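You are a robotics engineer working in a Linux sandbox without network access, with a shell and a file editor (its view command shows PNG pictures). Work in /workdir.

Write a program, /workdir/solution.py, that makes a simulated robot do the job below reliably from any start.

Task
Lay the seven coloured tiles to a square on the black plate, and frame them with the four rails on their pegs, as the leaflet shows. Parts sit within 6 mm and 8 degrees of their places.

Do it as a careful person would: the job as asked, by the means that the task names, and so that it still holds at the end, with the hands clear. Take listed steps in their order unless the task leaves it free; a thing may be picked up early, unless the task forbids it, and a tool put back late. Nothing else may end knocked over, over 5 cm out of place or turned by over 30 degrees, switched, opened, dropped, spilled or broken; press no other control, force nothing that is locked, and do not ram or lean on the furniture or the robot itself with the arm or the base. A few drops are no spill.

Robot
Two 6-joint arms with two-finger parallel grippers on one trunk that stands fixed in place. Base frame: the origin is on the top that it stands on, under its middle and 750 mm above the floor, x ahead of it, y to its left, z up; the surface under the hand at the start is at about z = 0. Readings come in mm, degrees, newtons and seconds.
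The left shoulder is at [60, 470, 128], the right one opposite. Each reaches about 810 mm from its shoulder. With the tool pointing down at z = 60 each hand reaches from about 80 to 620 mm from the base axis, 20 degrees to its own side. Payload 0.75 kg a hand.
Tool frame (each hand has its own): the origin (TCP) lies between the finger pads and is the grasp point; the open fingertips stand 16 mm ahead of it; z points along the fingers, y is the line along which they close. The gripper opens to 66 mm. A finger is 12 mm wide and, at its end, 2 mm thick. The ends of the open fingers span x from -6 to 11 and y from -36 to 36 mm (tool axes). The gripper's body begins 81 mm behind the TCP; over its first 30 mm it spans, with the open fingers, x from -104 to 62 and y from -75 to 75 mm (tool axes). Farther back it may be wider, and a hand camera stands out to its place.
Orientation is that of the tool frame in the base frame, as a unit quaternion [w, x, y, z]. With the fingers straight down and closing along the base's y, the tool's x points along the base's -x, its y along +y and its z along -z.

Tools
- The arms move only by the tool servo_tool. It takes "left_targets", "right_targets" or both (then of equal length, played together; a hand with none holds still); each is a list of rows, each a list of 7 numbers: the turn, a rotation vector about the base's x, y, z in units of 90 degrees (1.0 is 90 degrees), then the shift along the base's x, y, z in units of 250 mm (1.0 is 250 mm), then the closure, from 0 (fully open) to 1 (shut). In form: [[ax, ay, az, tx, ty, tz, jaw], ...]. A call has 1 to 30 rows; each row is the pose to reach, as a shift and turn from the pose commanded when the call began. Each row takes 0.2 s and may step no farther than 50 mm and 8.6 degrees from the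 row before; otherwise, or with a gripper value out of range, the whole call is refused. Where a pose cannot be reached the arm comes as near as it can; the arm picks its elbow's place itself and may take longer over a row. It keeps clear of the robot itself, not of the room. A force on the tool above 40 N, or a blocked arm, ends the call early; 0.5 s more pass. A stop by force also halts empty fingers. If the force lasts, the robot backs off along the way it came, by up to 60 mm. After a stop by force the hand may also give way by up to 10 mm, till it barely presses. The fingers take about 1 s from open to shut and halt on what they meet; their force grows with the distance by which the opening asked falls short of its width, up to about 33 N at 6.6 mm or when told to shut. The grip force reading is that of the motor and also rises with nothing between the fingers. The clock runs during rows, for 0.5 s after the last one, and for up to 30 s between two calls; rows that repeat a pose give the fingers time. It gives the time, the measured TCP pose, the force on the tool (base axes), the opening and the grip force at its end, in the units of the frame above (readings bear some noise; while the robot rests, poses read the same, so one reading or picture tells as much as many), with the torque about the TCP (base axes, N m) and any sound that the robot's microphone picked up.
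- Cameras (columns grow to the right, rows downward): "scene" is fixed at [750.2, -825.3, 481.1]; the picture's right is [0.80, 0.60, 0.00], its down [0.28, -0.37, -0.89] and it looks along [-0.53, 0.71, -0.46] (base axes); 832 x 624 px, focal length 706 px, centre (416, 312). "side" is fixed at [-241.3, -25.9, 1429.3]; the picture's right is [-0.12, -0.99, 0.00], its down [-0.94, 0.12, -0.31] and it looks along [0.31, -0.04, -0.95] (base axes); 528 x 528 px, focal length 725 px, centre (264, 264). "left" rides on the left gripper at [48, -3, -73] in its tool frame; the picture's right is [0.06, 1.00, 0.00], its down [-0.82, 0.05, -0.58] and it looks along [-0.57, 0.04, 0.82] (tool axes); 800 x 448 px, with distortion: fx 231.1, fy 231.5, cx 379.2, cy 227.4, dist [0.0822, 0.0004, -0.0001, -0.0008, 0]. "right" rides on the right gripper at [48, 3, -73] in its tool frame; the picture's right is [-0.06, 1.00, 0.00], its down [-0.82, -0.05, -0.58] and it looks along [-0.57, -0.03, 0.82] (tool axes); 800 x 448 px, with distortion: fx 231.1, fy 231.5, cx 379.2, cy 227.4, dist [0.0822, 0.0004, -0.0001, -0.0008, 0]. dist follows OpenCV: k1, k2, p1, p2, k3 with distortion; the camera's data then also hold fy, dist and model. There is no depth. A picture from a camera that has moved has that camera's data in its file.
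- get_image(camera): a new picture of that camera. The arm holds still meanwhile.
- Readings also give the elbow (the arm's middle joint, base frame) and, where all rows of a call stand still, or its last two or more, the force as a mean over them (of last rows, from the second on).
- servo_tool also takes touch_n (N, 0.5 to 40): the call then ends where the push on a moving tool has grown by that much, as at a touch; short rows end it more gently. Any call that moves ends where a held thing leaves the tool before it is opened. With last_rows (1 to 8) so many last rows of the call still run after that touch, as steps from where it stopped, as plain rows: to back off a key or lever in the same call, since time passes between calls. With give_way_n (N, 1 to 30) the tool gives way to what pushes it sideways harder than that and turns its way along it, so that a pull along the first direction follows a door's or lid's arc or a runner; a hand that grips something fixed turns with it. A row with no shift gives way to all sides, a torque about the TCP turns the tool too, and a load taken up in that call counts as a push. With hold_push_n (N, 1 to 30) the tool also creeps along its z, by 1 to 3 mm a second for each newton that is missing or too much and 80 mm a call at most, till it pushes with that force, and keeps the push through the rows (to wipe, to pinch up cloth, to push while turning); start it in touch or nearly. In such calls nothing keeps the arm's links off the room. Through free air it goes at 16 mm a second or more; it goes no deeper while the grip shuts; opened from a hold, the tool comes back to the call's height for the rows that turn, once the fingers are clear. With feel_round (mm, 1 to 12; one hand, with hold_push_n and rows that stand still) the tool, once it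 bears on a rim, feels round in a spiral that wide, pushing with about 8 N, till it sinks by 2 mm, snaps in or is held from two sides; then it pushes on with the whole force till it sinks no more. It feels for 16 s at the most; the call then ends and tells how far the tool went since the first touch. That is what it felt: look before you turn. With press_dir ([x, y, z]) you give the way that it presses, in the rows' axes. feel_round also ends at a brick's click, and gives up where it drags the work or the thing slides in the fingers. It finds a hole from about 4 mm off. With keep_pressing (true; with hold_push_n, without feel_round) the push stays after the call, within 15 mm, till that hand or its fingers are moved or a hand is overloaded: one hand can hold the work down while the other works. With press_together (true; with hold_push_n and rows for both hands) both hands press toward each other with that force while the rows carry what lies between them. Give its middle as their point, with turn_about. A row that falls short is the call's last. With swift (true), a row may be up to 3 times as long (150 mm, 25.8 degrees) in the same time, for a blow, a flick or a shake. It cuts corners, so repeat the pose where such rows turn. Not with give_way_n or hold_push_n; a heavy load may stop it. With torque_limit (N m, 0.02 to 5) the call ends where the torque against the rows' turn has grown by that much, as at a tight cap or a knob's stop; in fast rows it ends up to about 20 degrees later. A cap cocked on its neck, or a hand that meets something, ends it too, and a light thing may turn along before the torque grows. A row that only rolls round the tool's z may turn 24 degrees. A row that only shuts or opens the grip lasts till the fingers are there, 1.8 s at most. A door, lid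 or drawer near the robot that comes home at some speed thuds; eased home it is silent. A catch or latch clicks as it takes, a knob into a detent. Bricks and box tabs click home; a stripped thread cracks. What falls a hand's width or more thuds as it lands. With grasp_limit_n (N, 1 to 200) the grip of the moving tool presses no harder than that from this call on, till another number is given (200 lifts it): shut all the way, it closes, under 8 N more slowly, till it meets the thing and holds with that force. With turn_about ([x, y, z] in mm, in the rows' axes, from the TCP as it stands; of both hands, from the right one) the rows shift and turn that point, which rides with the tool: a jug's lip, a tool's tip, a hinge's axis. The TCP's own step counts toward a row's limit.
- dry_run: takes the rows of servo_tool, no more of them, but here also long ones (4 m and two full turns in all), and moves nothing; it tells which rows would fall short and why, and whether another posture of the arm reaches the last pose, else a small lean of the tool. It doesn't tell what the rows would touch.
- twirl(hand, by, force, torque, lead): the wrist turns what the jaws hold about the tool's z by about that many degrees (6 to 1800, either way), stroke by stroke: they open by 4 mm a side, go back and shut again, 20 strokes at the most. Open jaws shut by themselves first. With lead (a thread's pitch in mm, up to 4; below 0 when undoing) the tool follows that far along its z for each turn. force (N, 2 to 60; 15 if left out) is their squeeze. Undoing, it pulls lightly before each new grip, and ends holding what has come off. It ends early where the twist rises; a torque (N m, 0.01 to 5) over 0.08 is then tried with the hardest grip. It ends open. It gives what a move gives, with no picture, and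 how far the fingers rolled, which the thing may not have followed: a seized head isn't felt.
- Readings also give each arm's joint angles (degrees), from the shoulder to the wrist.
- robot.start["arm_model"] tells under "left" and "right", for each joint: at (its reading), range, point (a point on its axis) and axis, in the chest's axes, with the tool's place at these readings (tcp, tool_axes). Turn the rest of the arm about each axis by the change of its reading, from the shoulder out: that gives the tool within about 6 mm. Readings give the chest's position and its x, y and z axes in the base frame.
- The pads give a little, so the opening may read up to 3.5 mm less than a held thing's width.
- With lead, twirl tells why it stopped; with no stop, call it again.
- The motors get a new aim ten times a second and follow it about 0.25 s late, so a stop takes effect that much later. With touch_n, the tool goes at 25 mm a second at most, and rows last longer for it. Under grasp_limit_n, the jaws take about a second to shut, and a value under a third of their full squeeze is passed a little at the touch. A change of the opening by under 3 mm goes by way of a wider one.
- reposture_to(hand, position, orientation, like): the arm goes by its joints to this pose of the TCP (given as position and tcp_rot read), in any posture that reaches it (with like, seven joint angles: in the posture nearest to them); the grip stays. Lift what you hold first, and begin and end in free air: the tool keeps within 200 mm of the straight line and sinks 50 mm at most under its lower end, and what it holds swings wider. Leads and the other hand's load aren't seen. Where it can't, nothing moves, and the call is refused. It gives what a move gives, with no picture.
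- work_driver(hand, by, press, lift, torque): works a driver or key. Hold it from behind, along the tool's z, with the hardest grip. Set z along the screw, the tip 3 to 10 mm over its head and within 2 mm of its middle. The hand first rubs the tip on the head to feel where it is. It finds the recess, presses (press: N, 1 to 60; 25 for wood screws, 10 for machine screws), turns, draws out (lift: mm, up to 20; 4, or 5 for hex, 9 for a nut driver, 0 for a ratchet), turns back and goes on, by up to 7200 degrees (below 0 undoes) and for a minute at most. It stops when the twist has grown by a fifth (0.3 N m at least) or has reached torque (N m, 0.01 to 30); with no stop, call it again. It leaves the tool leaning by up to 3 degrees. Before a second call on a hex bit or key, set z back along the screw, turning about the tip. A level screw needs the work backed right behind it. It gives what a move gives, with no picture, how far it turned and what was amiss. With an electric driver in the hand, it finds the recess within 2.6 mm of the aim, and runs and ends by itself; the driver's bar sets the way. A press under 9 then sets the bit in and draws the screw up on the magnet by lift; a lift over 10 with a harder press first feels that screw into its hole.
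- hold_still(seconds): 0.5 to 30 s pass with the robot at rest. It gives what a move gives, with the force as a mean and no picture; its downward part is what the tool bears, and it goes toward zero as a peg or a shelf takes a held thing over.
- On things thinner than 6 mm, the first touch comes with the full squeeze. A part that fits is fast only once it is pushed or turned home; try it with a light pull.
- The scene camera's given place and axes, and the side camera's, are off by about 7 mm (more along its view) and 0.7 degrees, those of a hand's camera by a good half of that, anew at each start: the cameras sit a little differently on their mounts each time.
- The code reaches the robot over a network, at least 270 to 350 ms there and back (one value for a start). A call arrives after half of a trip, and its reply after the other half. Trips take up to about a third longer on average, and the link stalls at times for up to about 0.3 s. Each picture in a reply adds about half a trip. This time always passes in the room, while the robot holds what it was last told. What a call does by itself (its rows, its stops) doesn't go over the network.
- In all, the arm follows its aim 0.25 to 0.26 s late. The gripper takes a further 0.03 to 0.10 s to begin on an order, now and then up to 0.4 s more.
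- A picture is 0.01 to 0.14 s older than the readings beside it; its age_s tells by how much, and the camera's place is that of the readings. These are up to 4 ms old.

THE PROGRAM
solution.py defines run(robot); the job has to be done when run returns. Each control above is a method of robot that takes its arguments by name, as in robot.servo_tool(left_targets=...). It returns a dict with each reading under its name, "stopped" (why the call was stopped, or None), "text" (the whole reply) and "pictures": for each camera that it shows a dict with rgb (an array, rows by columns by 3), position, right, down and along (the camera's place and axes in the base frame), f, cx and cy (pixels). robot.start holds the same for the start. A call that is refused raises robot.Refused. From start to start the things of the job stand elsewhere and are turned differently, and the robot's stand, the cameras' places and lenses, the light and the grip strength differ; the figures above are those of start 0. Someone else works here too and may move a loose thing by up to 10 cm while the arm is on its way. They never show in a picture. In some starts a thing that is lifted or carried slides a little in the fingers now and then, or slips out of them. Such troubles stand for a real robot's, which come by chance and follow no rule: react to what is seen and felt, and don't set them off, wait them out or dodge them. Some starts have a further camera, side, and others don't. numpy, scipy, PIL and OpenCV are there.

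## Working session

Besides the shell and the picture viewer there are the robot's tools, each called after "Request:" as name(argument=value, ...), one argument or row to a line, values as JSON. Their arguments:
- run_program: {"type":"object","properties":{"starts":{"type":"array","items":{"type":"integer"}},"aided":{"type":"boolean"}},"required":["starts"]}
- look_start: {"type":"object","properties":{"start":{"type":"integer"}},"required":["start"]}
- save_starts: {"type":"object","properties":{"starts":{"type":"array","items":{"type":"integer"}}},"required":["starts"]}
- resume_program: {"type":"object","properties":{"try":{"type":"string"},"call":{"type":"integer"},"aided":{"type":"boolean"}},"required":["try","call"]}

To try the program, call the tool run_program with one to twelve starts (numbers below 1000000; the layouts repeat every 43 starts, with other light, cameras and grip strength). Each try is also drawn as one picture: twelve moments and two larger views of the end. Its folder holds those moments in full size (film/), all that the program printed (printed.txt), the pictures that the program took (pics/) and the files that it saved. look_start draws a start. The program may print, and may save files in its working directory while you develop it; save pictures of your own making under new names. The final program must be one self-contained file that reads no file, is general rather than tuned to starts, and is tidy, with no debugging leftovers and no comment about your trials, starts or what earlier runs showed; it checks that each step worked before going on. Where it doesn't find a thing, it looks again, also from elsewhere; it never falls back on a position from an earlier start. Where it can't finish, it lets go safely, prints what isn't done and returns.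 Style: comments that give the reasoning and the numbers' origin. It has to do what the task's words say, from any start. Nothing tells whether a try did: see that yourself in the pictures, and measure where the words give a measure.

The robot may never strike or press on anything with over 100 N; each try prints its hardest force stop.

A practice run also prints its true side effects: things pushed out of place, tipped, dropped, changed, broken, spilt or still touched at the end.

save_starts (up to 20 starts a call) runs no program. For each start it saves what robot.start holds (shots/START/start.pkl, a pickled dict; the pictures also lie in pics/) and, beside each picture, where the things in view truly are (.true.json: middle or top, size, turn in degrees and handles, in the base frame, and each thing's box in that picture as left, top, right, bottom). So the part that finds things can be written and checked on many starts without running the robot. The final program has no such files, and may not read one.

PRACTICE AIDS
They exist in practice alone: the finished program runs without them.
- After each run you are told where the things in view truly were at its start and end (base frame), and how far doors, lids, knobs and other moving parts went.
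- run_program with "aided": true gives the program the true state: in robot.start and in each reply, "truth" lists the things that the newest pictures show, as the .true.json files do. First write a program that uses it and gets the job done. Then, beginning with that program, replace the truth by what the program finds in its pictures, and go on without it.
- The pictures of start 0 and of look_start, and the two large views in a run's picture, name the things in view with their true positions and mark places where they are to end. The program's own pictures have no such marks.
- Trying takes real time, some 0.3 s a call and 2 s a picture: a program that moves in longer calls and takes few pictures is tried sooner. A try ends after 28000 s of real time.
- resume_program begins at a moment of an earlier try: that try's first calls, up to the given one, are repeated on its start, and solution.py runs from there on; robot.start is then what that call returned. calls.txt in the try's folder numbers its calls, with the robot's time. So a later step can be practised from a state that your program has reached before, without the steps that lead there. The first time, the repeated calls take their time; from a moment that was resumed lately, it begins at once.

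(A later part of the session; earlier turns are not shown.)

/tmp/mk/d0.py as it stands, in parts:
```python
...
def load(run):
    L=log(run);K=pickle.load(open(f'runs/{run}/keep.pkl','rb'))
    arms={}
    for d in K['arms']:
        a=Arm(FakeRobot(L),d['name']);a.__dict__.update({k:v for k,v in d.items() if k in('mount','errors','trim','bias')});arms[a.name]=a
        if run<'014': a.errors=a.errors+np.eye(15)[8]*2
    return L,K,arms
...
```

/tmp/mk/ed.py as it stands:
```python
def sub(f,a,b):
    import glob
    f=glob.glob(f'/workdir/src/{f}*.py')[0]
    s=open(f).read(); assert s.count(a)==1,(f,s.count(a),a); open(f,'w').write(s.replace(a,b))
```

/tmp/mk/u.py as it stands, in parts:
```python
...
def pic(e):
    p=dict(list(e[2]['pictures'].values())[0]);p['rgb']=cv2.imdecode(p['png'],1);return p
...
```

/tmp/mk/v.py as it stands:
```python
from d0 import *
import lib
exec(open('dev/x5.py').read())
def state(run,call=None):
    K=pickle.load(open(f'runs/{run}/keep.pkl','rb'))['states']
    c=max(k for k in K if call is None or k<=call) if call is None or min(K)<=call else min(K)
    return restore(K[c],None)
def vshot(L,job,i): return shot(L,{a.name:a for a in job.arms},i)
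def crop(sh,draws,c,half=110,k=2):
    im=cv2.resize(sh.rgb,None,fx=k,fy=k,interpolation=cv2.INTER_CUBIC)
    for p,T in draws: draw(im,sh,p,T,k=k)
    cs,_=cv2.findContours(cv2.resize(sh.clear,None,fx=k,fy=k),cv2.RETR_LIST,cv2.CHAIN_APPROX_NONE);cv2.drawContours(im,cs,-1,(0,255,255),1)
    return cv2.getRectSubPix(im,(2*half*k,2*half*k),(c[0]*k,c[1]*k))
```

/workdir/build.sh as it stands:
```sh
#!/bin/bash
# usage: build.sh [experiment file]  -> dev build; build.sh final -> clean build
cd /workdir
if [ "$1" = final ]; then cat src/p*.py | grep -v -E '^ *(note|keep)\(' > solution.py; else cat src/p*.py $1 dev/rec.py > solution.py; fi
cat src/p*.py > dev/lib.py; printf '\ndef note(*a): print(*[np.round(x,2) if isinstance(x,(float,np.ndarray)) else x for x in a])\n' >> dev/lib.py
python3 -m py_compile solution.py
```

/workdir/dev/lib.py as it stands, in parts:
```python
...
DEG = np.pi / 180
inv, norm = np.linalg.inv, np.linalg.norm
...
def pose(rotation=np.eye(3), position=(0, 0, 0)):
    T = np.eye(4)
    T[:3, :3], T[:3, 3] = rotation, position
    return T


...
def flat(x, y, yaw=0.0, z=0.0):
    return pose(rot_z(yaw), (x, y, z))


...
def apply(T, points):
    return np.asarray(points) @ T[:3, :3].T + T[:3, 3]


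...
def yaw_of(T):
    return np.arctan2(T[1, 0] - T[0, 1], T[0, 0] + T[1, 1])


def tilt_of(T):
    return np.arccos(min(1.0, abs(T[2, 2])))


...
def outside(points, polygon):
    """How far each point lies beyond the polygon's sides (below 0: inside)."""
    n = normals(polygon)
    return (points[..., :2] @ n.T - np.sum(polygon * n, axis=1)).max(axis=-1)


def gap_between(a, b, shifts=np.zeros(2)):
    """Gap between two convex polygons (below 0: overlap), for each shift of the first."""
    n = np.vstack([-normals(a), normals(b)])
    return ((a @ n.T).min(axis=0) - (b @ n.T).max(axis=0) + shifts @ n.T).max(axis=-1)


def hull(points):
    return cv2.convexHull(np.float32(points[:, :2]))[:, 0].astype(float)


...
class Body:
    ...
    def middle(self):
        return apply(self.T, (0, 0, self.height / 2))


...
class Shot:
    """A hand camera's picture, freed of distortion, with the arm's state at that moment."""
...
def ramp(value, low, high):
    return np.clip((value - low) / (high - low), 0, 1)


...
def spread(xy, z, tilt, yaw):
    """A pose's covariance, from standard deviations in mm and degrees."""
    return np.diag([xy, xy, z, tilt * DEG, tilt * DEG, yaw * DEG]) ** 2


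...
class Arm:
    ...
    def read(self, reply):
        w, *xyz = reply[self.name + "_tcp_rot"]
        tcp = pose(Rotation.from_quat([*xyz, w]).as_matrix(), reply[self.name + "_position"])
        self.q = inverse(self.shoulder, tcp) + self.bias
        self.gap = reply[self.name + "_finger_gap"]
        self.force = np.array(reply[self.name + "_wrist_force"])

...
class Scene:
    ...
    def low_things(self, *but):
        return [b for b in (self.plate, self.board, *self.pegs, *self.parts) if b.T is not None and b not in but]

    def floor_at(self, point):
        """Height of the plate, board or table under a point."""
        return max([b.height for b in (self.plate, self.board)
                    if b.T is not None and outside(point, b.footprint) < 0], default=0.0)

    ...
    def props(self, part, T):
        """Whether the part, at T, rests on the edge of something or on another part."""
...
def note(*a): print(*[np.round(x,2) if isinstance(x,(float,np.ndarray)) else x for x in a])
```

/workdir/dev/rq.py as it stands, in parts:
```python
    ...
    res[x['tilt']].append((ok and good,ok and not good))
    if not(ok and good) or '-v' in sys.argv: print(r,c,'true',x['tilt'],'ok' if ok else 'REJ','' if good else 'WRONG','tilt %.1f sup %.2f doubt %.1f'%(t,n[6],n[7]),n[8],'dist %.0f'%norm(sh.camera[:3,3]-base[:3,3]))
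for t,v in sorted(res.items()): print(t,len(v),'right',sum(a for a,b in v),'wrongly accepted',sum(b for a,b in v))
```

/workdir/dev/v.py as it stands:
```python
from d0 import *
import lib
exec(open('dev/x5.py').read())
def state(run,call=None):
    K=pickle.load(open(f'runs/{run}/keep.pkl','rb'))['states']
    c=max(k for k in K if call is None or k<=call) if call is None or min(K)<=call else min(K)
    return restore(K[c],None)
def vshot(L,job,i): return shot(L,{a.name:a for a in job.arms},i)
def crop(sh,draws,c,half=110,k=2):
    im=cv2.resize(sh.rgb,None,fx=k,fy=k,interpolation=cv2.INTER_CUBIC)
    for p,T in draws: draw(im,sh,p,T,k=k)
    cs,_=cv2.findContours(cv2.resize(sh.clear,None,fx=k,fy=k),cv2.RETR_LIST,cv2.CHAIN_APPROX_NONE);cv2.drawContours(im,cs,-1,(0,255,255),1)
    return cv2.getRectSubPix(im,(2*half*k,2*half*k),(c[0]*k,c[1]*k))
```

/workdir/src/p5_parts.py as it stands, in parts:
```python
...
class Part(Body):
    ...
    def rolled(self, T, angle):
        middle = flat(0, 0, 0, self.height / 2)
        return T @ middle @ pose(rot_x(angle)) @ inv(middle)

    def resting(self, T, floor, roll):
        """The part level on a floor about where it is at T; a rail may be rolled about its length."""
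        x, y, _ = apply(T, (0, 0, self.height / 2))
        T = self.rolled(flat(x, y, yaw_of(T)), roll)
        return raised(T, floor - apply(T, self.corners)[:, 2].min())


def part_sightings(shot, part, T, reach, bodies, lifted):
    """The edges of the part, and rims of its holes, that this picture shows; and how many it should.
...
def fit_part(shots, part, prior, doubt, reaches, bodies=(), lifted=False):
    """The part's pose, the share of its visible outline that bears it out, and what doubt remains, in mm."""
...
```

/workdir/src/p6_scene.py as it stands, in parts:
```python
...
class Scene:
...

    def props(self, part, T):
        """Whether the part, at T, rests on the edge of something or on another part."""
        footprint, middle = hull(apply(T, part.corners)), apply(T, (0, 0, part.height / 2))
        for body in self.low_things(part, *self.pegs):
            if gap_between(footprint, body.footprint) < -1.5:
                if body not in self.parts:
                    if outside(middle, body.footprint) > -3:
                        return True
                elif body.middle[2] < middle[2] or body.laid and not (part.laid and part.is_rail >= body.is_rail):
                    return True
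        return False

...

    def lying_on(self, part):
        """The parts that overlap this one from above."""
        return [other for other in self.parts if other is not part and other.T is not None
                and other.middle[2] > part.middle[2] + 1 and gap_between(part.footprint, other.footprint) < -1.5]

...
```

```bash
cd /workdir && ./build.sh dev/x5.py && cat > dev/rq2.py <<'E'
# dump hypotheses for close views of rails
from v import *
import sys,collections,lib
D=pickle.load(open('dev/rd2.pkl','rb'));part=int(sys.argv[1]);out=[]
for r,c,k,x,q,gap,name,e in D[part::2]:
    job=state(r,c);arm=[a for a in job.arms if a.name==name][0];arm.gap=gap;sh=Shot(arm,pic(e),q);sc=job.scene
    cand=[p for p in sc.rails if p.T is not None and norm(p.middle[:2]-x['centre'][:2])<25]
    if not cand or cand[0].laid: continue
    rail=cand[0];base=rail.T;floor=sc.floor_at(base[:2,3]);R=(14,8,4,2,2);H=[]
    def add(tag,T0,doubt):
        T,s,d=fit_part([sh],rail,T0,doubt,R,sc.parts)
        fp=hull(apply(T,rail.corners));mid=apply(T,(0,0,6))
        gaps=[(gap_between(fp,b.footprint),b.top) for b in sc.low_things(rail,*sc.pegs) if b in sc.parts or outside(mid,b.footprint)>-3]
        w=part_sightings(sh,rail,T,2,sc.parts,False)[1]
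        H.append(dict(tag=tag,T=T,s=s,d=d,tilt=tilt_of(T)/DEG,zmin=apply(T,rail.corners)[:,2].min(),prop=sc.props(rail,T),gap=min(gaps)[0],w=w,floor=sc.floor_at(T[:2,3])))
    for roll in (0,35,-35,90): add(f'free{roll}',rail.resting(base,floor,roll*DEG),spread(5,5,6,6))
    add('flat',rail.resting(base,floor,0),spread(4,0.7,0.2,3))
    add('side',rail.resting(base,floor,np.pi/2),np.diag([4, 0.7, 4, 0.004, 0.05, 0.004]) ** 2)
    for roll in (20,-20,45,-45):
        T=rail.resting(base,floor,roll*DEG);low=rail.corners[apply(T,rail.corners)[:,2].argmin()]*(0,1,1)
        F=inv(T)@pose(flat(0,0,yaw_of(T))[:3,:3],apply(T,low));Rm,p=F[:3,:3],F[:3,3]
        ch=np.block([[Rm,np.cross(p,Rm.T).T],[np.zeros((3,3)),Rm]])
        add(f'edge{roll}',T,ch@np.diag([4,4,1,8*DEG,1*DEG,3*DEG])**2@ch.T)
    out.append((r,c,k,x,norm(sh.camera[:3,3]-base[:3,3]),tilt_of(base)/DEG,H))
pickle.dump(out,open(f'dev/rh{part}.pkl','wb'))
E
(python3 dev/rq2.py 0 & python3 dev/rq2.py 1; wait) && cat > dev/rq3.py <<'E'
from u import *
D=sorted(pickle.load(open('dev/rh0.pkl','rb'))+pickle.load(open('dev/rh1.pkl','rb')),key=lambda d:(d[3]['tilt'],d[0],d[2],d[1]))
D=[d for d in D if max(h['s'] for h in d[6])>0.3]
if __name__=='__main__':
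  for r,c,k,x,dist,t0,H in D:
    if (x['tilt']>0)==(sys.argv[1]=='t'):
        print(r[4:],c,'T',x['tilt'],'d%.0f'%dist,'|',' '.join('%2.0f:%2.0f%s'%(h['tilt'],min(99,100*h['s']),'*' if h['prop'] else '+' if h['gap']<6 else ' ')+('z%+.0f'%(h['zmin']-h['floor']) if h['tag'].startswith('free') else '')+('!' if h['d']>4 else '') for h in H), 'w',H[4]['w'],H[5]['w'])
E
python3 dev/rq3.py t
```

```text
start15 679 T 6 d181 | 14:84*z-8 32:74*z-4 43:55*z-5 83:53*z-2!  0:52* 90:78* 24:67* 18:43* 31:58* 43:57* w 67 46
start15 681 T 6 d165 |  6:98*z-4 39:48*z-5 37:52*z-9 90:67*z+2!  0:76* 90:70*  8:79*  6:90* 57:54* 58:56* w 45 33
start15 683 T 6 d130 |  6:98*z-2 33:53*z-6 39:45*z-5 79:50*z-4!  0:30* 90:50* 14:67* 10:63* 52:43* 56:61* w 43 36
start134 101 T 6 d199 |  0:79*z+4 31:74*z-2 42:94*z-6 89:81*z+4  0:73* 90:75* 19:82* 20:22* 37:72* 43:88* w 33 32
start134 566 T 6 d220 |  6:51*z-3 46:59*z-5 39:37*z-2 87:47*z-3  0:46* 90:43* 27:57* 17:41* 47:62* 48:42* w 76 76
start21 119 T 7 d190 | 16:90*z-3 44:65*z-7 21:83*z-3 86:80*z-8  0:54* 90:67* 46:64* 17:82* 48:78* 22:83* w 68 51
start21 352 T 7 d193 |  4:73*z-5 34:57*z+3 33:77*z-2 77:95*z-0!  0:70* 90:76* 23:47* 11:63* 57:63* 37:58* w 30 21
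start21 357 T 7 d202 |  8:68*z-1 39:63*z-1 46:80*z-2 83:82*z-3  0:70* 90:53*  1:71* 44:86* 40:56* 46:84* w 65 70
start21 361 T 7 d220 | 21:89*z-5 29:85*z-6 44:86*z-8 87:75*z+2  0:66* 90:78* 22:79* 43:56* 26:69* 46:82* w 71 51
start21 375 T 7 d221 |  4:64*z+2 44:99*z-6! 29:62*z+4 70:99*z-8!  0:57* 90:28* 43:97*! 12:36* 44:99*! 42:60* w 53 53
start21 490 T 7 d206 |  3:99*z-6 35:48*z-1 40:35*z-5 87:52*z-2!  0:58* 90:57* 15:58* 10:99* 58:66* 42:35* w 31 21
start21 495 T 7 d219 | 21:78*z-10 35:79*z-10 43:66*z-2 85:81*z-4  0:58* 90:46*  3:61* 24:62* 45:63* 45:81* w 65 71
start23 108 T 8 d170 |  7:99*z+3 41:69*z+1 24:71*z+2 72:68*z+8  0:59* 90:51* 17:51* 15:58* 49:59* 24:57* w 70 53
start23 110 T 8 d150 |  7:99*z+1 34:70 z-26 39:67 z-23 90:59*z-1!  0:38* 90:48*! 12:66* 11:68* 55:70  53:66* w 41 27
start23 112 T 8 d117 |  7:99*z+3 38:60*z-12 31:69*z-11 89:48*z-0!  0:39* 90:48*! 23:53* 19:62* 51:57* 46:60* w 38 27
start152 500 T 8 d219 |  6:83*z+0 38:63*z-5 18:76*z-1 75:64*z+3  0:74* 90:64*  5:70* 21:68* 45:68* 27:70* w 76 56
start152 517 T 8 d195 |  5:91*z-1 35: 0*z-0! 36:33*z-2! 90: 0*z+0!  0:95* 90: 0*! 17:93* 20: 0*! 45:24* 46:32* w 21 23
start152 674 T 8 d217 |  6:80*z+1 41:63*z-3 21:69*z-0 76:64*z+1  0:64* 90:61* 11:70* 19:71* 48:61* 23:67* w 76 56
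start152 691 T 8 d195 |  3:95*z-0 34:55*z-0 35: 0*z-0! 90: 0*z+0!  0:95* 90: 0*! 17:93* 20: 0*! 43:55* 46:43* w 22 23
start152 858 T 8 d217 |  7:78*z-1 38:64*z-3 20:71*z-1 74:62*z-0  0:66* 90:68* 10:71* 21:65* 47:54* 28:69* w 76 56
start152 875 T 8 d195 |  5:95*z-1 35: 0*z-0! 36:33*z-2! 90: 0*z+0!  0:95* 90: 0*! 18:87* 20: 0*! 45: 0*! 46:26* w 22 24
start18 139 T 9 d170 |  5:79*z+3 20:54*z-0 35:46*z-5 69:64*z+3  0:60* 90:59* 12:68* 11:71* 58:64* 54:58* w 70 46
start18 158 T 9 d160 |  7:99*z+3 23:53*z-5 11:79*z+2 89:37*z-1!  0:63* 90:63*  9:72* 10:79* 56:59* 57:55* w 65 41
start18 160 T 9 d119 |  6:99*z+3 28:69*z-11 26:58*z-6 90:62*z-4!  0:51* 90:67* 21:52* 16:58* 52:54* 51:57* w 63 39
start147 517 T 9 d186 |  8:99*z+0 17:70*z-0 29:50*z+1 89:63*z-2  0:64* 90:61* 12:62*  8:78* 42:49* 56:57* w 70 46
start147 520 T 9 d169 |  6:97*z+3 25:50*z-8 12:87*z+2 70:60*z+2  0:63* 90:65*  7:73* 12:84* 54:61* 59:52* w 76 48
start147 522 T 9 d136 |  7:99*z+2 24:59*z-3 21:55*z-0 88:59*z-0!  0:48* 90:59*  9:65* 15:71* 54:52* 54:47* w 63 39
start23 74 T 21 d219 |  6:99*z-11 35:69*z-2 24:93*z+2 87:85*z-11!  0:86* 90:70* 21:73*  5:74* 46:59* 40:73* w 29 20
start23 108 T 21 d188 |  7:95*z-4 35:94*z-1 29:77*z-0 89:90*z-11!  0:76* 90:90* 21:85* 18:68* 47:99* 46:60* w 25 20
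start23 110 T 21 d202 | 14:88*z-4 22:98*z-0 43:65*z+1 76:43*z-4  0:59* 90:44* 18:56* 26:40* 34:44* 49:54* w 41 32
start23 479 T 21 d214 |  5:73*z+7 41:55*z-3 29:70*z+3 78:83*z-6  0:55* 90:67* 13:50* 18:68* 52:56* 31:59* w 67 51
start23 668 T 21 d173 | 16:84*z-5 21:57*z-2 28:50*z-1 78:57*z-15!  0:73* 90:37*! 24:55* 21:58* 46:53* 40:53* w 63 41
start148 467 T 21 d179 |  5:66+z+1 46:68*z-3 21:99*z+0 75:61+z-4  0:53+ 90:55+  1:55+ 20:99* 48:64* 21:99* w 76 56
start148 469 T 21 d167 | 14:70+z-2 20:75+z-6 41:55+z-6 89:62+z+1!  0:56+ 90:54+ 18:74+ 14:67+ 54:52+ 52:61+ w 61 39
start148 471 T 21 d129 | 21:97*z-1 32:64*z+1 22:97*z-1 83:86+z-1!  0:43+ 90:59+ 34:62* 22:97* 38:61* 23:97* w 58 41
start152 84 T 21 d187 |  6:91*z-7 36:75*z-2 27:78*z+1 83:82*z-10!  0:75* 90:77* 29:76* 25:61* 50:75* 48:71* w 31 26
start152 495 T 21 d213 |  3:74*z-3 21:97*z+1 27:70*z-1 88:61*z-1  0:76* 90:59* 22:74* 29:68* 25:74* 41:66* w 70 46
start152 500 T 21 d214 | 17:86*z-3 24:95*z-8 37:68*z+4 87:93*z-6!  0:34* 90:95* 22:71* 37:58* 24:73* 47:66* w 64 44
start152 669 T 21 d213 |  5:76*z-6 21:96*z-9 40:54*z+4 89:67*z+3  0:73* 90:57* 22:74* 26:66* 27:70* 42:68* w 70 46
start152 674 T 21 d213 | 16:83*z-0 23:98*z-7 37:65*z+5 87:93*z-6!  0:52* 90:93* 22:73* 37:59* 26:65* 48:67* w 64 44
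start152 853 T 21 d212 |  3:79*z-7 21:99*z+1 27:67*z-0 90:48*z-8  0:77* 90:61* 22:74* 28:71* 24:75* 41:61* w 70 46
start152 858 T 21 d213 | 15:83*z-2 24:97*z-8 37:67*z+5 86:89*z-6!  0:56* 90:91* 21:71* 36:50* 25:68* 47:66* w 64 44
start131 477 T 36 d220 |  8:49*z+1 31:34*z-1 38:42*z-3 77:66+z-3  0:42* 90:62+ 24:39* 19:51* 60:61* 43:37* w 76 56
start131 654 T 36 d217 |  4:50*z+1 38:47*z-7 25:54*z-3 77:82+z-3  0:49* 90:45+ 22:42* 15:50* 45:49* 37:38* w 76 56
start131 831 T 36 d220 |  2:43*z+1 28:43*z+0 41:45*z-4 80:73+z-4  0:41* 90:41+ 26:36* 23:54* 47:47* 42:30* w 76 56
start131 1008 T 36 d218 |  4:43*z+0 27:50*z+3 42:46*z-6 79:80+z-6  0:41* 90:48+ 23:39* 17:50* 52:43* 43:33* w 76 56
start131 1184 T 36 d213 |  1:47*z+1 40:46*z-3 32:47*z-3 78:77+z-6  0:45* 90:59+  6:49* 24:47* 61:61* 43:45* w 76 56
start131 1361 T 36 d216 |  4:38*z+0 37:43*z-6 39:46*z-5 78:79+z-5  0:38* 90:57+ 18:46* 22:47* 45:43* 39:38* w 76 56
start13 754 T 39 d183 |  2:65+z+2 36:93*z-1 34:64*z-4 73:69+z-4  0:56+ 90:64+ 23:75+ 31:63* 36:93* 34:69+ w 72 53
start13 756 T 39 d152 |  2:64+z-0 38:89+z-2 30:69*z-2 78:61+z+2  0:65+ 90:89+ 37:89* 28:69* 38:91+ 31:67* w 66 45
start13 793 T 39 d165 |  8:55+z+1 39:97*z-2 38:67*z-4 89:61+z-5  0:46* 90:57+ 39:99* 24:67* 40:97* 50:66* w 70 46
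start13 795 T 39 d137 | 14:64+z-6 38:86+z-1 33:59*z-3 87:57+z-3  0:41+ 90:53+ 25:69+ 28:57* 38:86+ 30:59* w 66 68
start142 721 T 39 d179 |  1:63+z+3 36:99+z-2 33:66+z-4 69:68+z-3  0:57+ 90:66  36:99+ 31:63+ 37:99+ 34:67+ w 72 53
start142 723 T 39 d148 |  6:72+z-2 38:89+z+1 31:63+z+2 80:63+z+1  0:64+ 90:34  11:67+ 27:65+ 38:89+ 29:63+ w 64 64
start142 731 T 39 d163 |  8:51+z+2 40:99+z-2 32:67+z-2 90:55+z-1  0:49+ 90:55+ 39:99+ 26:63+ 40:97+ 48:62+ w 70 44
start142 733 T 39 d132 |  8:45+z-6 36:71*z-3 34:54+z-1 90:55+z-3  0:42+ 90:51+ 24:78+ 25:50+ 40:79+ 34:52+ w 67 66
start142 743 T 39 d222 |  3:64+z+2 37:97+z-1 33:66+z-0 63:75+z-3  0:51+ 90:59+ 35:99+ 32:63+ 37:96+ 34:66+ w 76 56
start142 747 T 39 d180 |  3:61+z+0 37:99+z-1 33:65+z-0 67:67+z-5  0:59+ 90:62  23:71+ 30:64+ 37:99+ 33:68+ w 71 52
start142 749 T 39 d159 |  5:65+z-0 38:91+z-1 33:65+z+3 80:71+z+4!  0:62+ 90:36+ 38:91+ 30:68+ 38:93+ 31:67+ w 58 44
start18 141 T 90 d186 |  9:64+z+6 32:74+z+6 40:61+z+4 84:88+z-1  0:42+ 90:73  29:70* 40:61* 30:68* 42:61+ w 69 51
start18 196 T 90 d165 |  9:36+z-11! 34:77+z+4 39:69+z+4 90:81 z-0!  0:18+ 90:88  24:47* 16:36+ 60:82+! 42:48+ w 33 26
start18 216 T 90 d172 | 13:53+z+3 36:57+z+4 16:56+z+3 90:96 z+0  0:41+ 90:98  34:52+ 14:51+ 50:59+ 26:43+ w 73 49
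start18 467 T 90 d234 |  4:44 z-3 33:37+z-1! 32:43+z-0 89:58 z-0!  0:43+ 90:58  10:45+ 19:46+ 53:49+ 55:47+ w 53 38
start18 681 T 90 d241 |  3:53+z-3 52:52+z+1 36:74+z-5! 89:79 z-2!  0:53+ 90:79  22:74+  7:58+ 59:58+ 35:72+ w 51 47
start18 693 T 90 d245 |  4:53*z+8 38:63*z-1 27:64*z-6 90:45+z-5  0:45+ 90:74  23:71+  5:45+ 38:70+ 28:63* w 58 58
start147 584 T 90 d182 |  1:42*z+4 45:50+z-5 31:42*z-5 90:98 z-0  0:36+ 90:98  28:54+ 24:38+ 56:62+ 51:79+ w 74 53
start147 586 T 90 d156 |  1:65+z+2 40:62+z-2 33:37+z+1 90:99 z-1  0:63+ 90:99   6:67+  6:67+ 52:48+ 35:34+ w 63 39
start147 596 T 90 d224 |  5:46+z+5 46:67+z-0 19:62+z+1 90:98 z-0  0:33+ 90:98  44:64+ 15:62+ 53:76+ 27:54+ w 76 56
start147 611 T 90 d166 |  2:65+z-1 35:61+z+6 35:55+z+9 90:99 z-2  0:64+ 90:99  43:52+ 22:61+ 46:56+ 25:56+ w 64 41
start147 622 T 90 d222 |  9:64+z+4 47:64+z-2 19:62+z+3 90:99 z-1  0:38+ 90:61  32:47+ 15:61+ 51:67+ 58:64+ w 76 56
start147 626 T 90 d181 |  8:56+z+5 44:68+z-1 30:38*z-3 90:98 z-1  0:41+ 90:99  17:65+ 16:50+ 56:64+ 52:64* w 75 54
start147 628 T 90 d157 |  1:71+z-2 41:57+z-2 32:36+z-3 90:99 z-1  0:67+ 90:99   4:70+  6:68+ 49:46+ 42:34+ w 63 39
```

```bash
cd /workdir && python3 dev/rq3.py f | awk '{print}' | cut -c1-130 | awk 'NR%2==0' ; python3 - <<'E'
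import sys;sys.path.insert(0,'dev');sys.argv=['','x']
from rq3 import *
F=[d for d in D if d[3]['tilt']==0]
s=np.array([[d[4],d[6][4]['s'],max(h['s'] for h in d[6] if h['tilt']>12),d[6][0]['s']] for d in F])
for lo,hi in((0,145),(145,175),(175,200),(200,300)):
    m=(s[:,0]>lo)&(s[:,0]<=hi);print(lo,hi,m.sum(),np.percentile(s[m,1],(0,10,25,50)),np.percentile(s[m,2]-s[m,1],(50,75,90,100)))
E
```

```text
start13 100 T 0 d130 |  2:99 z-1 27:48 z-7 22:52 z-4 88:58 z-2!  0:99  90:60   3:99   9:97  56:33  68:58  w 61 42
start13 73 T 0 d127 |  4:98 z-3 10:85 z-5 54:64 z-11 85:59 z-6!  0:95  90:53   6:90   4:99  69:58  64:62  w 61 43
start13 767 T 0 d130 |  4:94 z-3 11:80 z-7 55:64 z-10 88:61 z-8!  0:95  90:55   6:91   3:95  69:58  64:59  w 61 42
start15 715 T 0 d142 |  1:78 z+2 25:70 z-18 52:65 z-13 72:97 z+7  0:73  90:56   8:75   4:74  67:71  63:70  w 50 39
start15 79 T 0 d136 |  1:99 z-0 23:54 z-18 59:63 z-6 89:68 z-7  0:99  90:63   6:99   4:99  68:79  65:80  w 70 46
start15 119 T 0 d162 |  0:97 z-0  8:88 z-5 56:66 z-11 87:57 z-5!  0:97  90:51   6:95   3:97  67:63  64:62  w 63 45
start18 73 T 0 d214 |  3:99 z-3 22:70 z-6 22:70 z-2 78:99 z-4!  0:99  90:85  15:70   2:99  48:47  61:67  w 30 20
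start18 77 T 0 d131 |  1:99 z+0 49:66 z-11 12:84 z-4 90:58 z-5  0:99  90:41   3:99   3:99  62:83  69:76  w 65 46
start18 75 T 0 d168 |  0:99 z+1 41:48 z-4 32:45 z-8 86:98 z-4!  0:99  90:37   1:99   1:99  49:88  38:36  w 63 43
start18 106 T 0 d120 |  1:98 z-1 46:57 z-17 23:61 z-17 90:60 z-3!  0:99  90:66   7:99   5:99  65:61  66:61  w 59 35
start21 73 T 0 d132 |  2:94 z-1 35:45 z-8 28:45 z-6 89:67 z-5!  0:95  90:59   2:95   7:82  62:59  54:41  w 63 39
start21 348 T 0 d224 |  1:89 z-2 30:50 z-6 17:72 z-5 72:89 z-4  0:96  90:52   1:97  10:95  57:59  51:46  w 76 56
start21 486 T 0 d226 |  1:89 z-2 28:51 z-6 16:78 z-5 72:86 z-5  0:96  90:50   1:96  12:93  56:59  52:42  w 76 56
start21 624 T 0 d227 |  0:87 z-3 27:50 z-4 16:76 z-5 73:84 z-4  0:95  90:54   1:96  12:92  56:58  38:39  w 76 56
start21 762 T 0 d217 |  1:89 z-2 29:51 z-5 16:78 z-5 72:79 z-5  0:96  90:41   1:99  11:93  53:57  59:50  w 76 56
start23 576 T 0 d158 |  3:81 z+2 44:53 z-22 33:52+z-21 90:64 z-5!  0:98  90:77   2:97   7:98  62:61  67:68  w 63 39
start23 76 T 0 d163 |  1:94 z-3 35:43 z-2 27:42 z-0 83:68 z-3!  0:96  90:74  16:50  24:52  45:45  34:41  w 68 46
start29 71 T 0 d154 |  1:99 z-0 55:63 z-16 56:62 z-15 90:59 z-4!  0:99  90:57   4:98   5:99  65:60  66:60  w 61 37
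start29 105 T 0 d163 |  1:97 z-0 54:64+z-15  7:91 z-4 90:56 z-4!  0:97  90:59   2:99   5:98  64:58  67:59  w 61 39
start29 516 T 0 d161 |  0:99 z+1 57:61 z-12 37:49 z-28 90:62 z-3!  0:98  90:62   3:99   6:99  64:64  67:62  w 63 39
start29 516 T 0 d169 |  1:99 z-1 29:64 z-2 35:61 z-0 76:64 z+2  0:99  90:64   2:85   1:99  32:64  36:62  w 62 42
start29 564 T 0 d136 |  0:99 z+1 52:61 z-13 29:42 z-20 90:59 z-6  0:99  90:43   4:99   8:97  63:58  67:58  w 70 56
start3 73 T 0 d130 |  0:99 z-0 28:48 z-20  8:94 z-3 89:64 z-5!  0:99  90:59   4:99   7:97  65:84  66:60  w 61 37
start3 113 T 0 d130 |  0:99 z-0 50:61 z-16 18:64 z-16 90:54 z-6!  0:99  90:57   4:98   6:97  66:56  66:61  w 60 37
start7 71 T 0 d171 |  1:97 z+0  9:91 z-0 56:63 z-10 68:62 z-3  0:96  90:64   8:91   2:96  68:62  61:62  w 76 56
start7 71 T 0 d175 |  1:99 z+0 41:72 z-3 24:70 z-5 77:53 z-12  0:99  90:49   0:99  15:79  44:74  24:60  w 57 43
start7 163 T 0 d135 |  2:97 z-2 53:64 z-10 12:82 z-4 70:64 z+0!  0:97  90:43   2:95  10:91  60:59  69:62  w 63 44
start130 73 T 0 d130 |  1:99 z-0 51:61 z-14 10:84 z-5 89:68 z-4!  0:99  90:59   3:99   7:99  63:60  68:63  w 61 37
start130 107 T 0 d164 |  1:98 z-0 21:50 z-11 57:64 z-12! 89:46 z-2!  0:98  90:44   5:97   3:99  66:61  65:64  w 63 39
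start130 107 T 0 d167 |  1:98 z-0 34:77 z-2 33:68 z-1 77:71 z+3  0:98  90:46   1:98  15:51  36:77  33:73  w 49 35
start130 557 T 0 d132 |  1:95 z-0 52:62 z-14 52:62 z-13 90:59 z-6!  0:95  90:59   5:95   6:99  65:60  66:59  w 61 37
start130 586 T 0 d163 |  0:98 z-0 56:62 z-14 56:65 z-14 89:54 z-4!  0:98  90:61   4:98   4:98  67:61  66:60  w 61 38
start131 453 T 0 d248 |  3:67 z-0 43:70+z-7 42:97+z-3! 68:92+z-8!  0:35+ 90:35  25:83+ 43:99  50:80+ 43:97  w 51 49
start131 630 T 0 d247 |  2:67 z+0 35:59+z-4 42:99 z-4! 68:90+z-8!  0:41  90:33+ 25:78+ 42:97  50:83+ 43:97  w 51 51
start131 807 T 0 d247 |  2:62 z-3 42:69+z-8 42:97 z-4! 68:92+z-7!  0:39+ 90:43  13:57  43:97  50:73+ 43:97  w 49 49
start131 984 T 0 d248 |  3:68 z-0 35:59+z-5 42:95 z-4! 68:92+z-7!  0:38+ 90:31  31:65+ 42:97  50:70+ 43:97  w 53 51
start131 78 T 0 d133 |  2:97 z-2 56:65 z-8 11:85 z-5 70:62 z+1!  0:89  90:59   2:88   8:97  62:61  68:62  w 61 39
start131 126 T 0 d163 |  1:98 z-1  8:95 z-1 54:65 z-11 72:61 z+2!  0:99  90:64   8:99   1:98  69:64  61:61  w 66 45
start132 412 T 0 d152 | 17:92 z-12! 35:76 z-2! 48:92 z-7! 89:99 z-3!  0:36 ! 90:99 ! 20:77 ! 27:41 ! 42:45 ! 51:91 ! w 22 20
start132 574 T 0 d149 |  1:57 z+0 29:61 z-5 36:62 z-5 87:39 z-5!  0:56  90:39  18:76   9:50  27:40  45:66  w 63 44
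start132 77 T 0 d244 |  2:96 z-5 29:56 z-7 36:57 z-4 80:59 z-7  0:96  90:44   2:96   1:98  36:41  41:54  w 57 62
start132 111 T 0 d159 |  0:99 z-1 54:64 z-15 10:82 z-9 87:68 z-5!  0:99  90:57   3:99   5:99  65:61  68:66  w 63 44
start132 111 T 0 d167 |  0:99 z-1 28:70 z-4 36:62 z-2 76:63 z+1  0:99  90:52   0:99  19:40  33:64  35:62  w 62 40
start132 625 T 0 d125 |  1:99 z-2 52:62 z-13 23:58 z-18 90:64 z-4!  0:97  90:59   4:97   6:98  65:84  68:60  w 61 37
start134 526 T 0 d127 |  0:92 z+0 30:50 z-9 27:35 z-12 89:62 z-4!  0:90  90:62   4:92   6:91  64:59  65:58  w 61 37
start134 73 T 0 d125 |  0:99 z+1 51:65 z-14 40:52 z-20 89:67 z-4  0:99  90:68   4:99   5:99  65:64  66:62  w 61 37
start134 103 T 0 d124 |  1:98 z-1 56:64 z-10 39:48 z-20 90:56 z-4!  0:97  90:62   5:95   6:99  66:57  66:59  w 61 37
start136 73 T 0 d133 |  1:99 z-1 54:64 z-10 11:85 z-6 87:48 z-3!  0:94  90:64   2:99   8:98  63:59  69:66  w 63 39
start136 123 T 0 d164 |  1:99 z-0 52:68 z-16  7:99 z-3 89:71 z-3!  0:99  90:64   2:99   6:99  64:62  68:62  w 63 45
start136 685 T 0 d159 |  4:99 z+0 16:79 z-2 42:40 z-10 73:92 z+4!  0:99  90:56   7:89   9:98  70:75  64:69  w 50 39
start136 826 T 0 d240 |  2:68 z-0 23:84 z-2 45:93 z-3! 73:93 z-7!  0:68  90:30   1:81  46:91  55:60  46:91  w 66 64
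start136 843 T 0 d201 |  1:73 z+0 32:63 z-3 50:60 z-7! 87:95 z-1!  0:70  90:93   3:72   4:73  34:62  53:86  w 64 44
start136 1018 T 0 d211 |  1:99 z-1 29:77 z+2 36:81 z+2 78:67 z+1!  0:99  90:70   1:99   2:99  27:79  41:72  w 43 43
start136 1183 T 0 d237 |  1:68 z+0 23:88 z-3 46:91 z-3! 74:91 z-6!  0:67  90:25   1:68  46:91  60:87  46:91  w 66 64
start142 73 T 0 d125 |  1:95 z+0 38:45 z-12 36:45 z-24 89:60 z+0!  0:93  90:48   3:95   8:92  63:60  54:44  w 59 40
start142 105 T 0 d125 |  0:99 z-0  9:86 z-3 52:60 z-12 90:62 z-4!  0:99  90:63   6:98   4:97  68:60  64:58  w 59 35
start142 679 T 0 d124 |  1:98 z-1  9:86 z-3 51:61 z-13 90:57 z-3!  0:98  90:57   6:92   5:97  67:59  64:60  w 59 35
start147 73 T 0 d132 |  2:98 z-1 12:82 z-9 49:65 z-14 89:54 z-2!  0:95  90:58   6:98   4:94  67:62  64:61  w 61 39
start147 117 T 0 d162 |  1:99 z+1 12:79 z-11 56:65 z-11 90:64 z-2!  0:99  90:67   6:99   3:99  68:62  63:61  w 63 39
start148 129 T 0 d167 |  1:99 z-2 58:66 z-12 28:42 z-4 89:37 z+1!  0:99  90:64   2:99   5:99  65:62  68:66  w 63 39
start148 76 T 0 d167 |  0:95 z-1 22:54 z-22 58:64 z-12 89:54 z-4!  0:95  90:56   5:94   3:95  68:62  65:61  w 63 39
start148 76 T 0 d174 | 14:90 z-12 48:66 z-12! 32:63 z-8 87:95 z-2!  0:50  90:89  15:47   1:99  53:84  38:53  w 49 37
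start148 765 T 0 d136 |  0:92 z-0 55:61 z-13 53:60 z-14 90:53 z-4!  0:92  90:57   5:94   4:92  67:59  66:60  w 61 37
start150 118 T 0 d128 |  0:95 z+1 35:49 z-20 29:53 z-19 89:57 z-3!  0:93  90:61   5:93   7:92  63:61  65:60  w 59 36
start152 149 T 0 d132 |  1:95 z+1 47:60 z-17 27:65 z-0 89:67 z-1!  0:87  90:59   3:94   9:78  48:56  59:45  w 61 39
start152 88 T 0 d133 |  1:79 z+0 32:47 z-4 32:41 z-4 89:59 z-3  0:89  90:62  16:68  15:47  46:44  48:56  w 61 37
start153 72 T 0 d124 |  0:90 z-1 51:59 z-15 20:58 z-15 89:56 z-6!  0:93  90:49 !  4:91   6:91  66:82  68:83  w 61 39
start153 108 T 0 d119 |  0:99 z+1 49:59 z-13 19:67 z-12 89:59 z-3!  0:99  90:63   4:97   8:95  63:61  67:63  w 59 35
start163 73 T 0 d257 |  1:95 z+0 41:64 z-8 24:68 z-4 78:75 z-3  0:93  90:64   3:95  18:82  45:59  24:64  w 56 56
start163 104 T 0 d128 |  1:87 z+0 47:62 z-14 14:72 z-6 89:50 z-9!  0:89  90:46 !  4:86   8:86  63:57  66:56  w 61 39
start163 77 T 0 d131 |  1:86 z-2 43:48 z-14 38:38 z-12 89:63 z-5!  0:98  90:29 !  4:95   7:97  64:61  52:48  w 63 41
start163 688 T 0 d156 |  2:98 z+3 54:58 z-14 15:67 z-13 90:63 z-2!  0:86  90:60   4:95   5:93  64:65  65:64  w 59 35
start163 721 T 0 d149 |  8:78 z+3 31:70 z+2 35:64 z+4 89:58 z-3!  0:89  90:60  15:72  27:52  30:65  42:63  w 46 35
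0 145 52 [0.67 0.87 0.92 0.95] [-0.29 -0.21 -0.13  0.33]
145 175 67 [0.36 0.87 0.95 0.98] [-0.3  -0.18 -0.07  0.64]
175 200 7 [0.59 0.67 0.81 1.  ] [0.   0.05 0.14 0.21]
200 300 21 [0.35 0.39 0.67 0.95] [-0.07  0.25  0.59  0.65]
```

```bash
cd /workdir && cat > /tmp/e.py <<'E'
import sys; sys.path.insert(0,'dev')
from ed import sub
s=open('src/p6_scene.py').read()
a=s.index('    def props(self, part, T):');b=s.index('    def lying_on(self, part):')
new='''    def propped(self, part, T):
        """From 0 to 1, whether the part, at T, rests on the edge of something or on another part."""
        footprint, middle = hull(apply(T, part.corners)), apply(T, (0, 0, part.height / 2))

        def under(body):
            if body not in self.parts:
                return outside(middle, body.footprint) > -3
            return body.middle[2] < middle[2] or body.laid and not (part.laid and part.is_rail >= body.is_rail)

        # The board's edge is known to some 5 mm only; a slanting part just beside it most likely leans on it.
        margin = 6 if tilt_of(T) > 12 * DEG and tilt_of(T) < 75 * DEG else -1.5
        return any(gap_between(footprint, body.footprint) < margin and under(body)
                   for body in self.low_things(part, *self.pegs))

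    def measure(self, part, shots, guess, reaches, least=0.5):
        """Fit a part that lies somewhere, and keep its pose if the pictures bear it out.

        The right pose mostly explains 0.9 of the outline, a wrong roll of a rail only one
        of its long edges. Where two poses do equally well, the plainer one is taken.
        """
        def level(T, on_side=False):
            """On a floor of known height, three of the six unknowns are settled."""
            doubt = np.diag([4, 0.7, 4, 0.004, 0.05, 0.004]) ** 2 if on_side else spread(4, 0.7, 0.2, 3)
            T = part.resting(T, self.floor_at(T[:2, 3]), np.pi / 2 * on_side)
            fit = fit_part(shots, part, T, doubt, reaches, self.parts)
            return fit[1] - 0.3 * self.propped(part, fit[0]) - 0.1 * on_side, fit

        def slanting(T):
            doubt = spread(5, 5, 6, 6) if part.is_rail and not part.laid else spread(5, 3, 3, 6)
            fit = fit_part(shots, part, T, doubt, reaches, self.parts)
            return fit[1] - (0.06 if self.propped(part, fit[0]) else 0.26) - 0.08 * ramp(tilt_of(fit[0]) / DEG, 12, 30), fit

        floor = self.floor_at(guess[:2, 3])
        rated = [level(guess)]
        if part.laid:       # it has most likely stayed; a wide search may take the shade of a rail for its edge
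            fit = fit_part(shots, part, part.resting(guess, floor, 0), spread(1.5, 0.7, 0.2, 1.5), (3, 2, 2), self.parts)
            rated.append((fit[1] + 0.03, fit))
        if max(rating for rating, _ in rated) < 0.93:
            rolls = (0, 35, -35, 90) if part.is_rail and not part.laid else (0,)
            starts = [part.resting(guess, floor, roll * DEG) for roll in rolls] + [guess] * bool(tilt_of(guess) > DEG)
            loose = [slanting(start) for start in starts]
            T = max(loose, key=lambda item: item[1][1])[1][0]
            rated += loose + [level(T, tilt_of(T) > 60 * DEG)]
        T, support, doubt = max(rated, key=lambda item: item[0])[1]
        note("  measure", part.name, T[:3, 3], yaw_of(T) / DEG, "tilt", tilt_of(T) / DEG, float(support), float(doubt), np.array([r[0] for r in rated]))
        if support > least and doubt < 4:
            part.T = T if T[2, 2] > 0 else part.rolled(T, np.pi)
            return True
        return False

'''
open('src/p6_scene.py','w').write(s[:a]+new+s[b:])
sub('p6','''        """From 0 to 1, whether the part, at T,''','''        """Whether the part, at T,''')
sub('p6','''margin = 6 if tilt_of(T) > 12 * DEG and tilt_of(T) < 75 * DEG else -1.5''','''margin = 6 if 12 * DEG < tilt_of(T) < 60 * DEG else -1.5''')
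E
python3 /tmp/e.py; grep -n "props(" src/*.py dev/mock.py; ./build.sh dev/x5.py; sed -i "s/if not(ok and good) or '-v' in sys.argv:/if n[6]>0.3 and (not(ok and good) or '-v' in sys.argv):/" dev/rq.py; (python3 dev/rq.py tilt > /tmp/a.txt & python3 dev/rq.py flat > /tmp/b.txt; wait); cat /tmp/a.txt /tmp/b.txt | cut -c1-130
```

```text
025_start15 679 true 6 ok WRONG tilt 14.1 sup 0.84 doubt 0.6 [0.22 0.77 0.6  0.41 0.39 0.21] dist 186
025_start18 73 true 90 ok WRONG tilt 12.7 sup 0.70 doubt 0.9 [0.41 0.63 0.62 0.61 0.32 0.36] dist 224
025_start18 139 true 9 ok WRONG tilt 4.8 sup 0.79 doubt 1.1 [0.3  0.73 0.44 0.32 0.5  0.3 ] dist 180
025_start18 693 true 90 ok WRONG tilt 27.4 sup 0.64 doubt 2.8 [0.45 0.47 0.49 0.51 0.11 0.21] dist 250
025_start21 119 true 7 ok WRONG tilt 16.1 sup 0.90 doubt 0.5 [0.24 0.82 0.51 0.73 0.66 0.16] dist 193
025_start21 352 true 7 REJ WRONG tilt 76.7 sup 0.95 doubt 4.5 [0.4  0.67 0.43 0.63 0.81 0.12] dist 209
025_start21 357 true 7 ok WRONG tilt 83.4 sup 0.82 doubt 2.2 [0.4  0.62 0.49 0.66 0.68 0.06] dist 214
025_start21 361 true 7 ok WRONG tilt 20.5 sup 0.89 doubt 0.6 [0.36 0.79 0.71 0.72 0.61 0.39] dist 232
025_start21 375 true 7 REJ WRONG tilt 44.0 sup 1.00 doubt 7.2 [0.27 0.58 0.86 0.48 0.86 0.13] dist 238
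025_start21 490 true 7 ok WRONG tilt 3.4 sup 1.00 doubt 0.8 [0.28 0.94 0.34 0.21 0.38 0.67] dist 205
025_start21 495 true 7 ok WRONG tilt 21.0 sup 0.78 doubt 0.3 [0.28 0.68 0.65 0.52 0.67 0.12] dist 218
025_start23 74 true 21 ok WRONG tilt 6.5 sup 1.00 doubt 0.8 [0.56 0.94 0.55 0.82 0.71 0.56] dist 231
025_start23 108 true 21 ok WRONG tilt 6.5 sup 0.95 doubt 0.4 [0.46 0.89 0.8  0.64 0.76 0.46] dist 186
025_start23 479 true 21 ok WRONG tilt 77.6 sup 0.83 doubt 2.0 [0.25 0.67 0.41 0.56 0.69 0.33] dist 224
025_start23 668 true 21 ok WRONG tilt 15.5 sup 0.84 doubt 0.8 [0.43 0.77 0.47 0.37 0.43 0.21] dist 169
030_start131 477 true 36 REJ WRONG tilt 8.0 sup 0.49 doubt 0.6 [0.12 0.43 0.2  0.28 0.32 0.24] dist 225
030_start131 654 true 36 ok WRONG tilt 77.5 sup 0.82 doubt 2.5 [0.19 0.44 0.33 0.42 0.48 0.45] dist 222
030_start131 831 true 36 ok WRONG tilt 79.7 sup 0.73 doubt 2.7 [0.11 0.37 0.31 0.31 0.39 0.29] dist 225
030_start131 1008 true 36 ok WRONG tilt 79.2 sup 0.80 doubt 3.1 [0.11 0.37 0.37 0.32 0.46 0.38] dist 223
030_start131 1184 true 36 ok WRONG tilt 90.0 sup 0.59 doubt 0.7 [0.15 0.41 0.32 0.33 0.43 0.49] dist 218
030_start131 1361 true 36 ok WRONG tilt 78.1 sup 0.79 doubt 2.5 [0.08 0.32 0.29 0.32 0.45 0.28] dist 221
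030_start134 101 true 6 ok WRONG tilt 41.9 sup 0.94 doubt 3.2 [0.43 0.73 0.6  0.8  0.67 0.43] dist 205
030_start147 520 true 9 ok WRONG tilt 5.6 sup 0.97 doubt 0.9 [0.33 0.91 0.38 0.81 0.46 0.33] dist 175
030_start152 84 true 21 ok WRONG tilt 5.9 sup 0.91 doubt 0.7 [0.45 0.85 0.61 0.65 0.68 0.46] dist 197
030_start152 84 true 8 ok WRONG tilt 77.1 sup 0.72 doubt 2.7 [-0.04  0.2   0.22  0.27  0.58  0.13] dist 189
030_start152 691 true 8 ok WRONG tilt 2.6 sup 0.95 doubt 2.0 [ 0.65  0.89  0.41 -0.14 -0.14  0.65] dist 208
030_start152 875 true 8 ok WRONG tilt 4.7 sup 0.95 doubt 2.0 [ 0.65  0.89 -0.14  0.19 -0.14  0.65] dist 208
6 5 right 3 wrongly accepted 2
7 7 right 0 wrongly accepted 5
8 11 right 8 wrongly accepted 3
9 6 right 4 wrongly accepted 2
21 18 right 11 wrongly accepted 5
36 6 right 0 wrongly accepted 5
39 11 right 11 wrongly accepted 0
90 14 right 12 wrongly accepted 2
025_start13 993 true 0 REJ WRONG tilt 72.2 sup 0.93 doubt 4.6 [0.68 0.71 0.68 0.3  0.79 0.68] dist 160
030_start131 453 true 0 REJ WRONG tilt 42.5 sup 0.97 doubt 5.2 [0.35 0.41 0.56 0.83 0.59 0.62] dist 249
030_start131 630 true 0 REJ WRONG tilt 42.3 sup 1.00 doubt 5.2 [0.41 0.41 0.45 0.66 0.56 0.6 ] dist 249
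030_start131 807 true 0 REJ WRONG tilt 42.5 sup 0.97 doubt 5.2 [0.39 0.36 0.55 0.63 0.59 0.63] dist 249
030_start131 984 true 0 REJ WRONG tilt 42.5 sup 0.95 doubt 5.2 [0.38 0.42 0.45 0.61 0.59 0.5 ] dist 250
030_start132 412 true 0 REJ WRONG tilt 90.0 sup 1.00 doubt 4.1 [0.36 0.64 0.42 0.58 0.66 0.9 ] dist 161
030_start136 843 true 0 ok WRONG tilt 89.9 sup 0.93 doubt 0.9 [0.7  0.47 0.29 0.26 0.61 0.83] dist 200
030_start136 1022 true 0 ok WRONG tilt 89.9 sup 0.93 doubt 0.9 [0.72 0.47 0.29 0.28 0.57 0.83] dist 199
030_start148 76 true 0 ok WRONG tilt 89.9 sup 0.89 doubt 1.0 [0.5  0.63 0.32 0.29 0.61 0.79] dist 175
030_start152 74 true 0 REJ WRONG tilt 47.1 sup 0.93 doubt 5.4 [0.48 0.25 0.58 0.59 0.57 0.44] dist 248
030_start152 80 true 0 REJ WRONG tilt 80.2 sup 0.93 doubt 5.4 [0.5  0.29 0.53 0.57 0.59 0.27] dist 249
0 171 right 144 wrongly accepted 3
```

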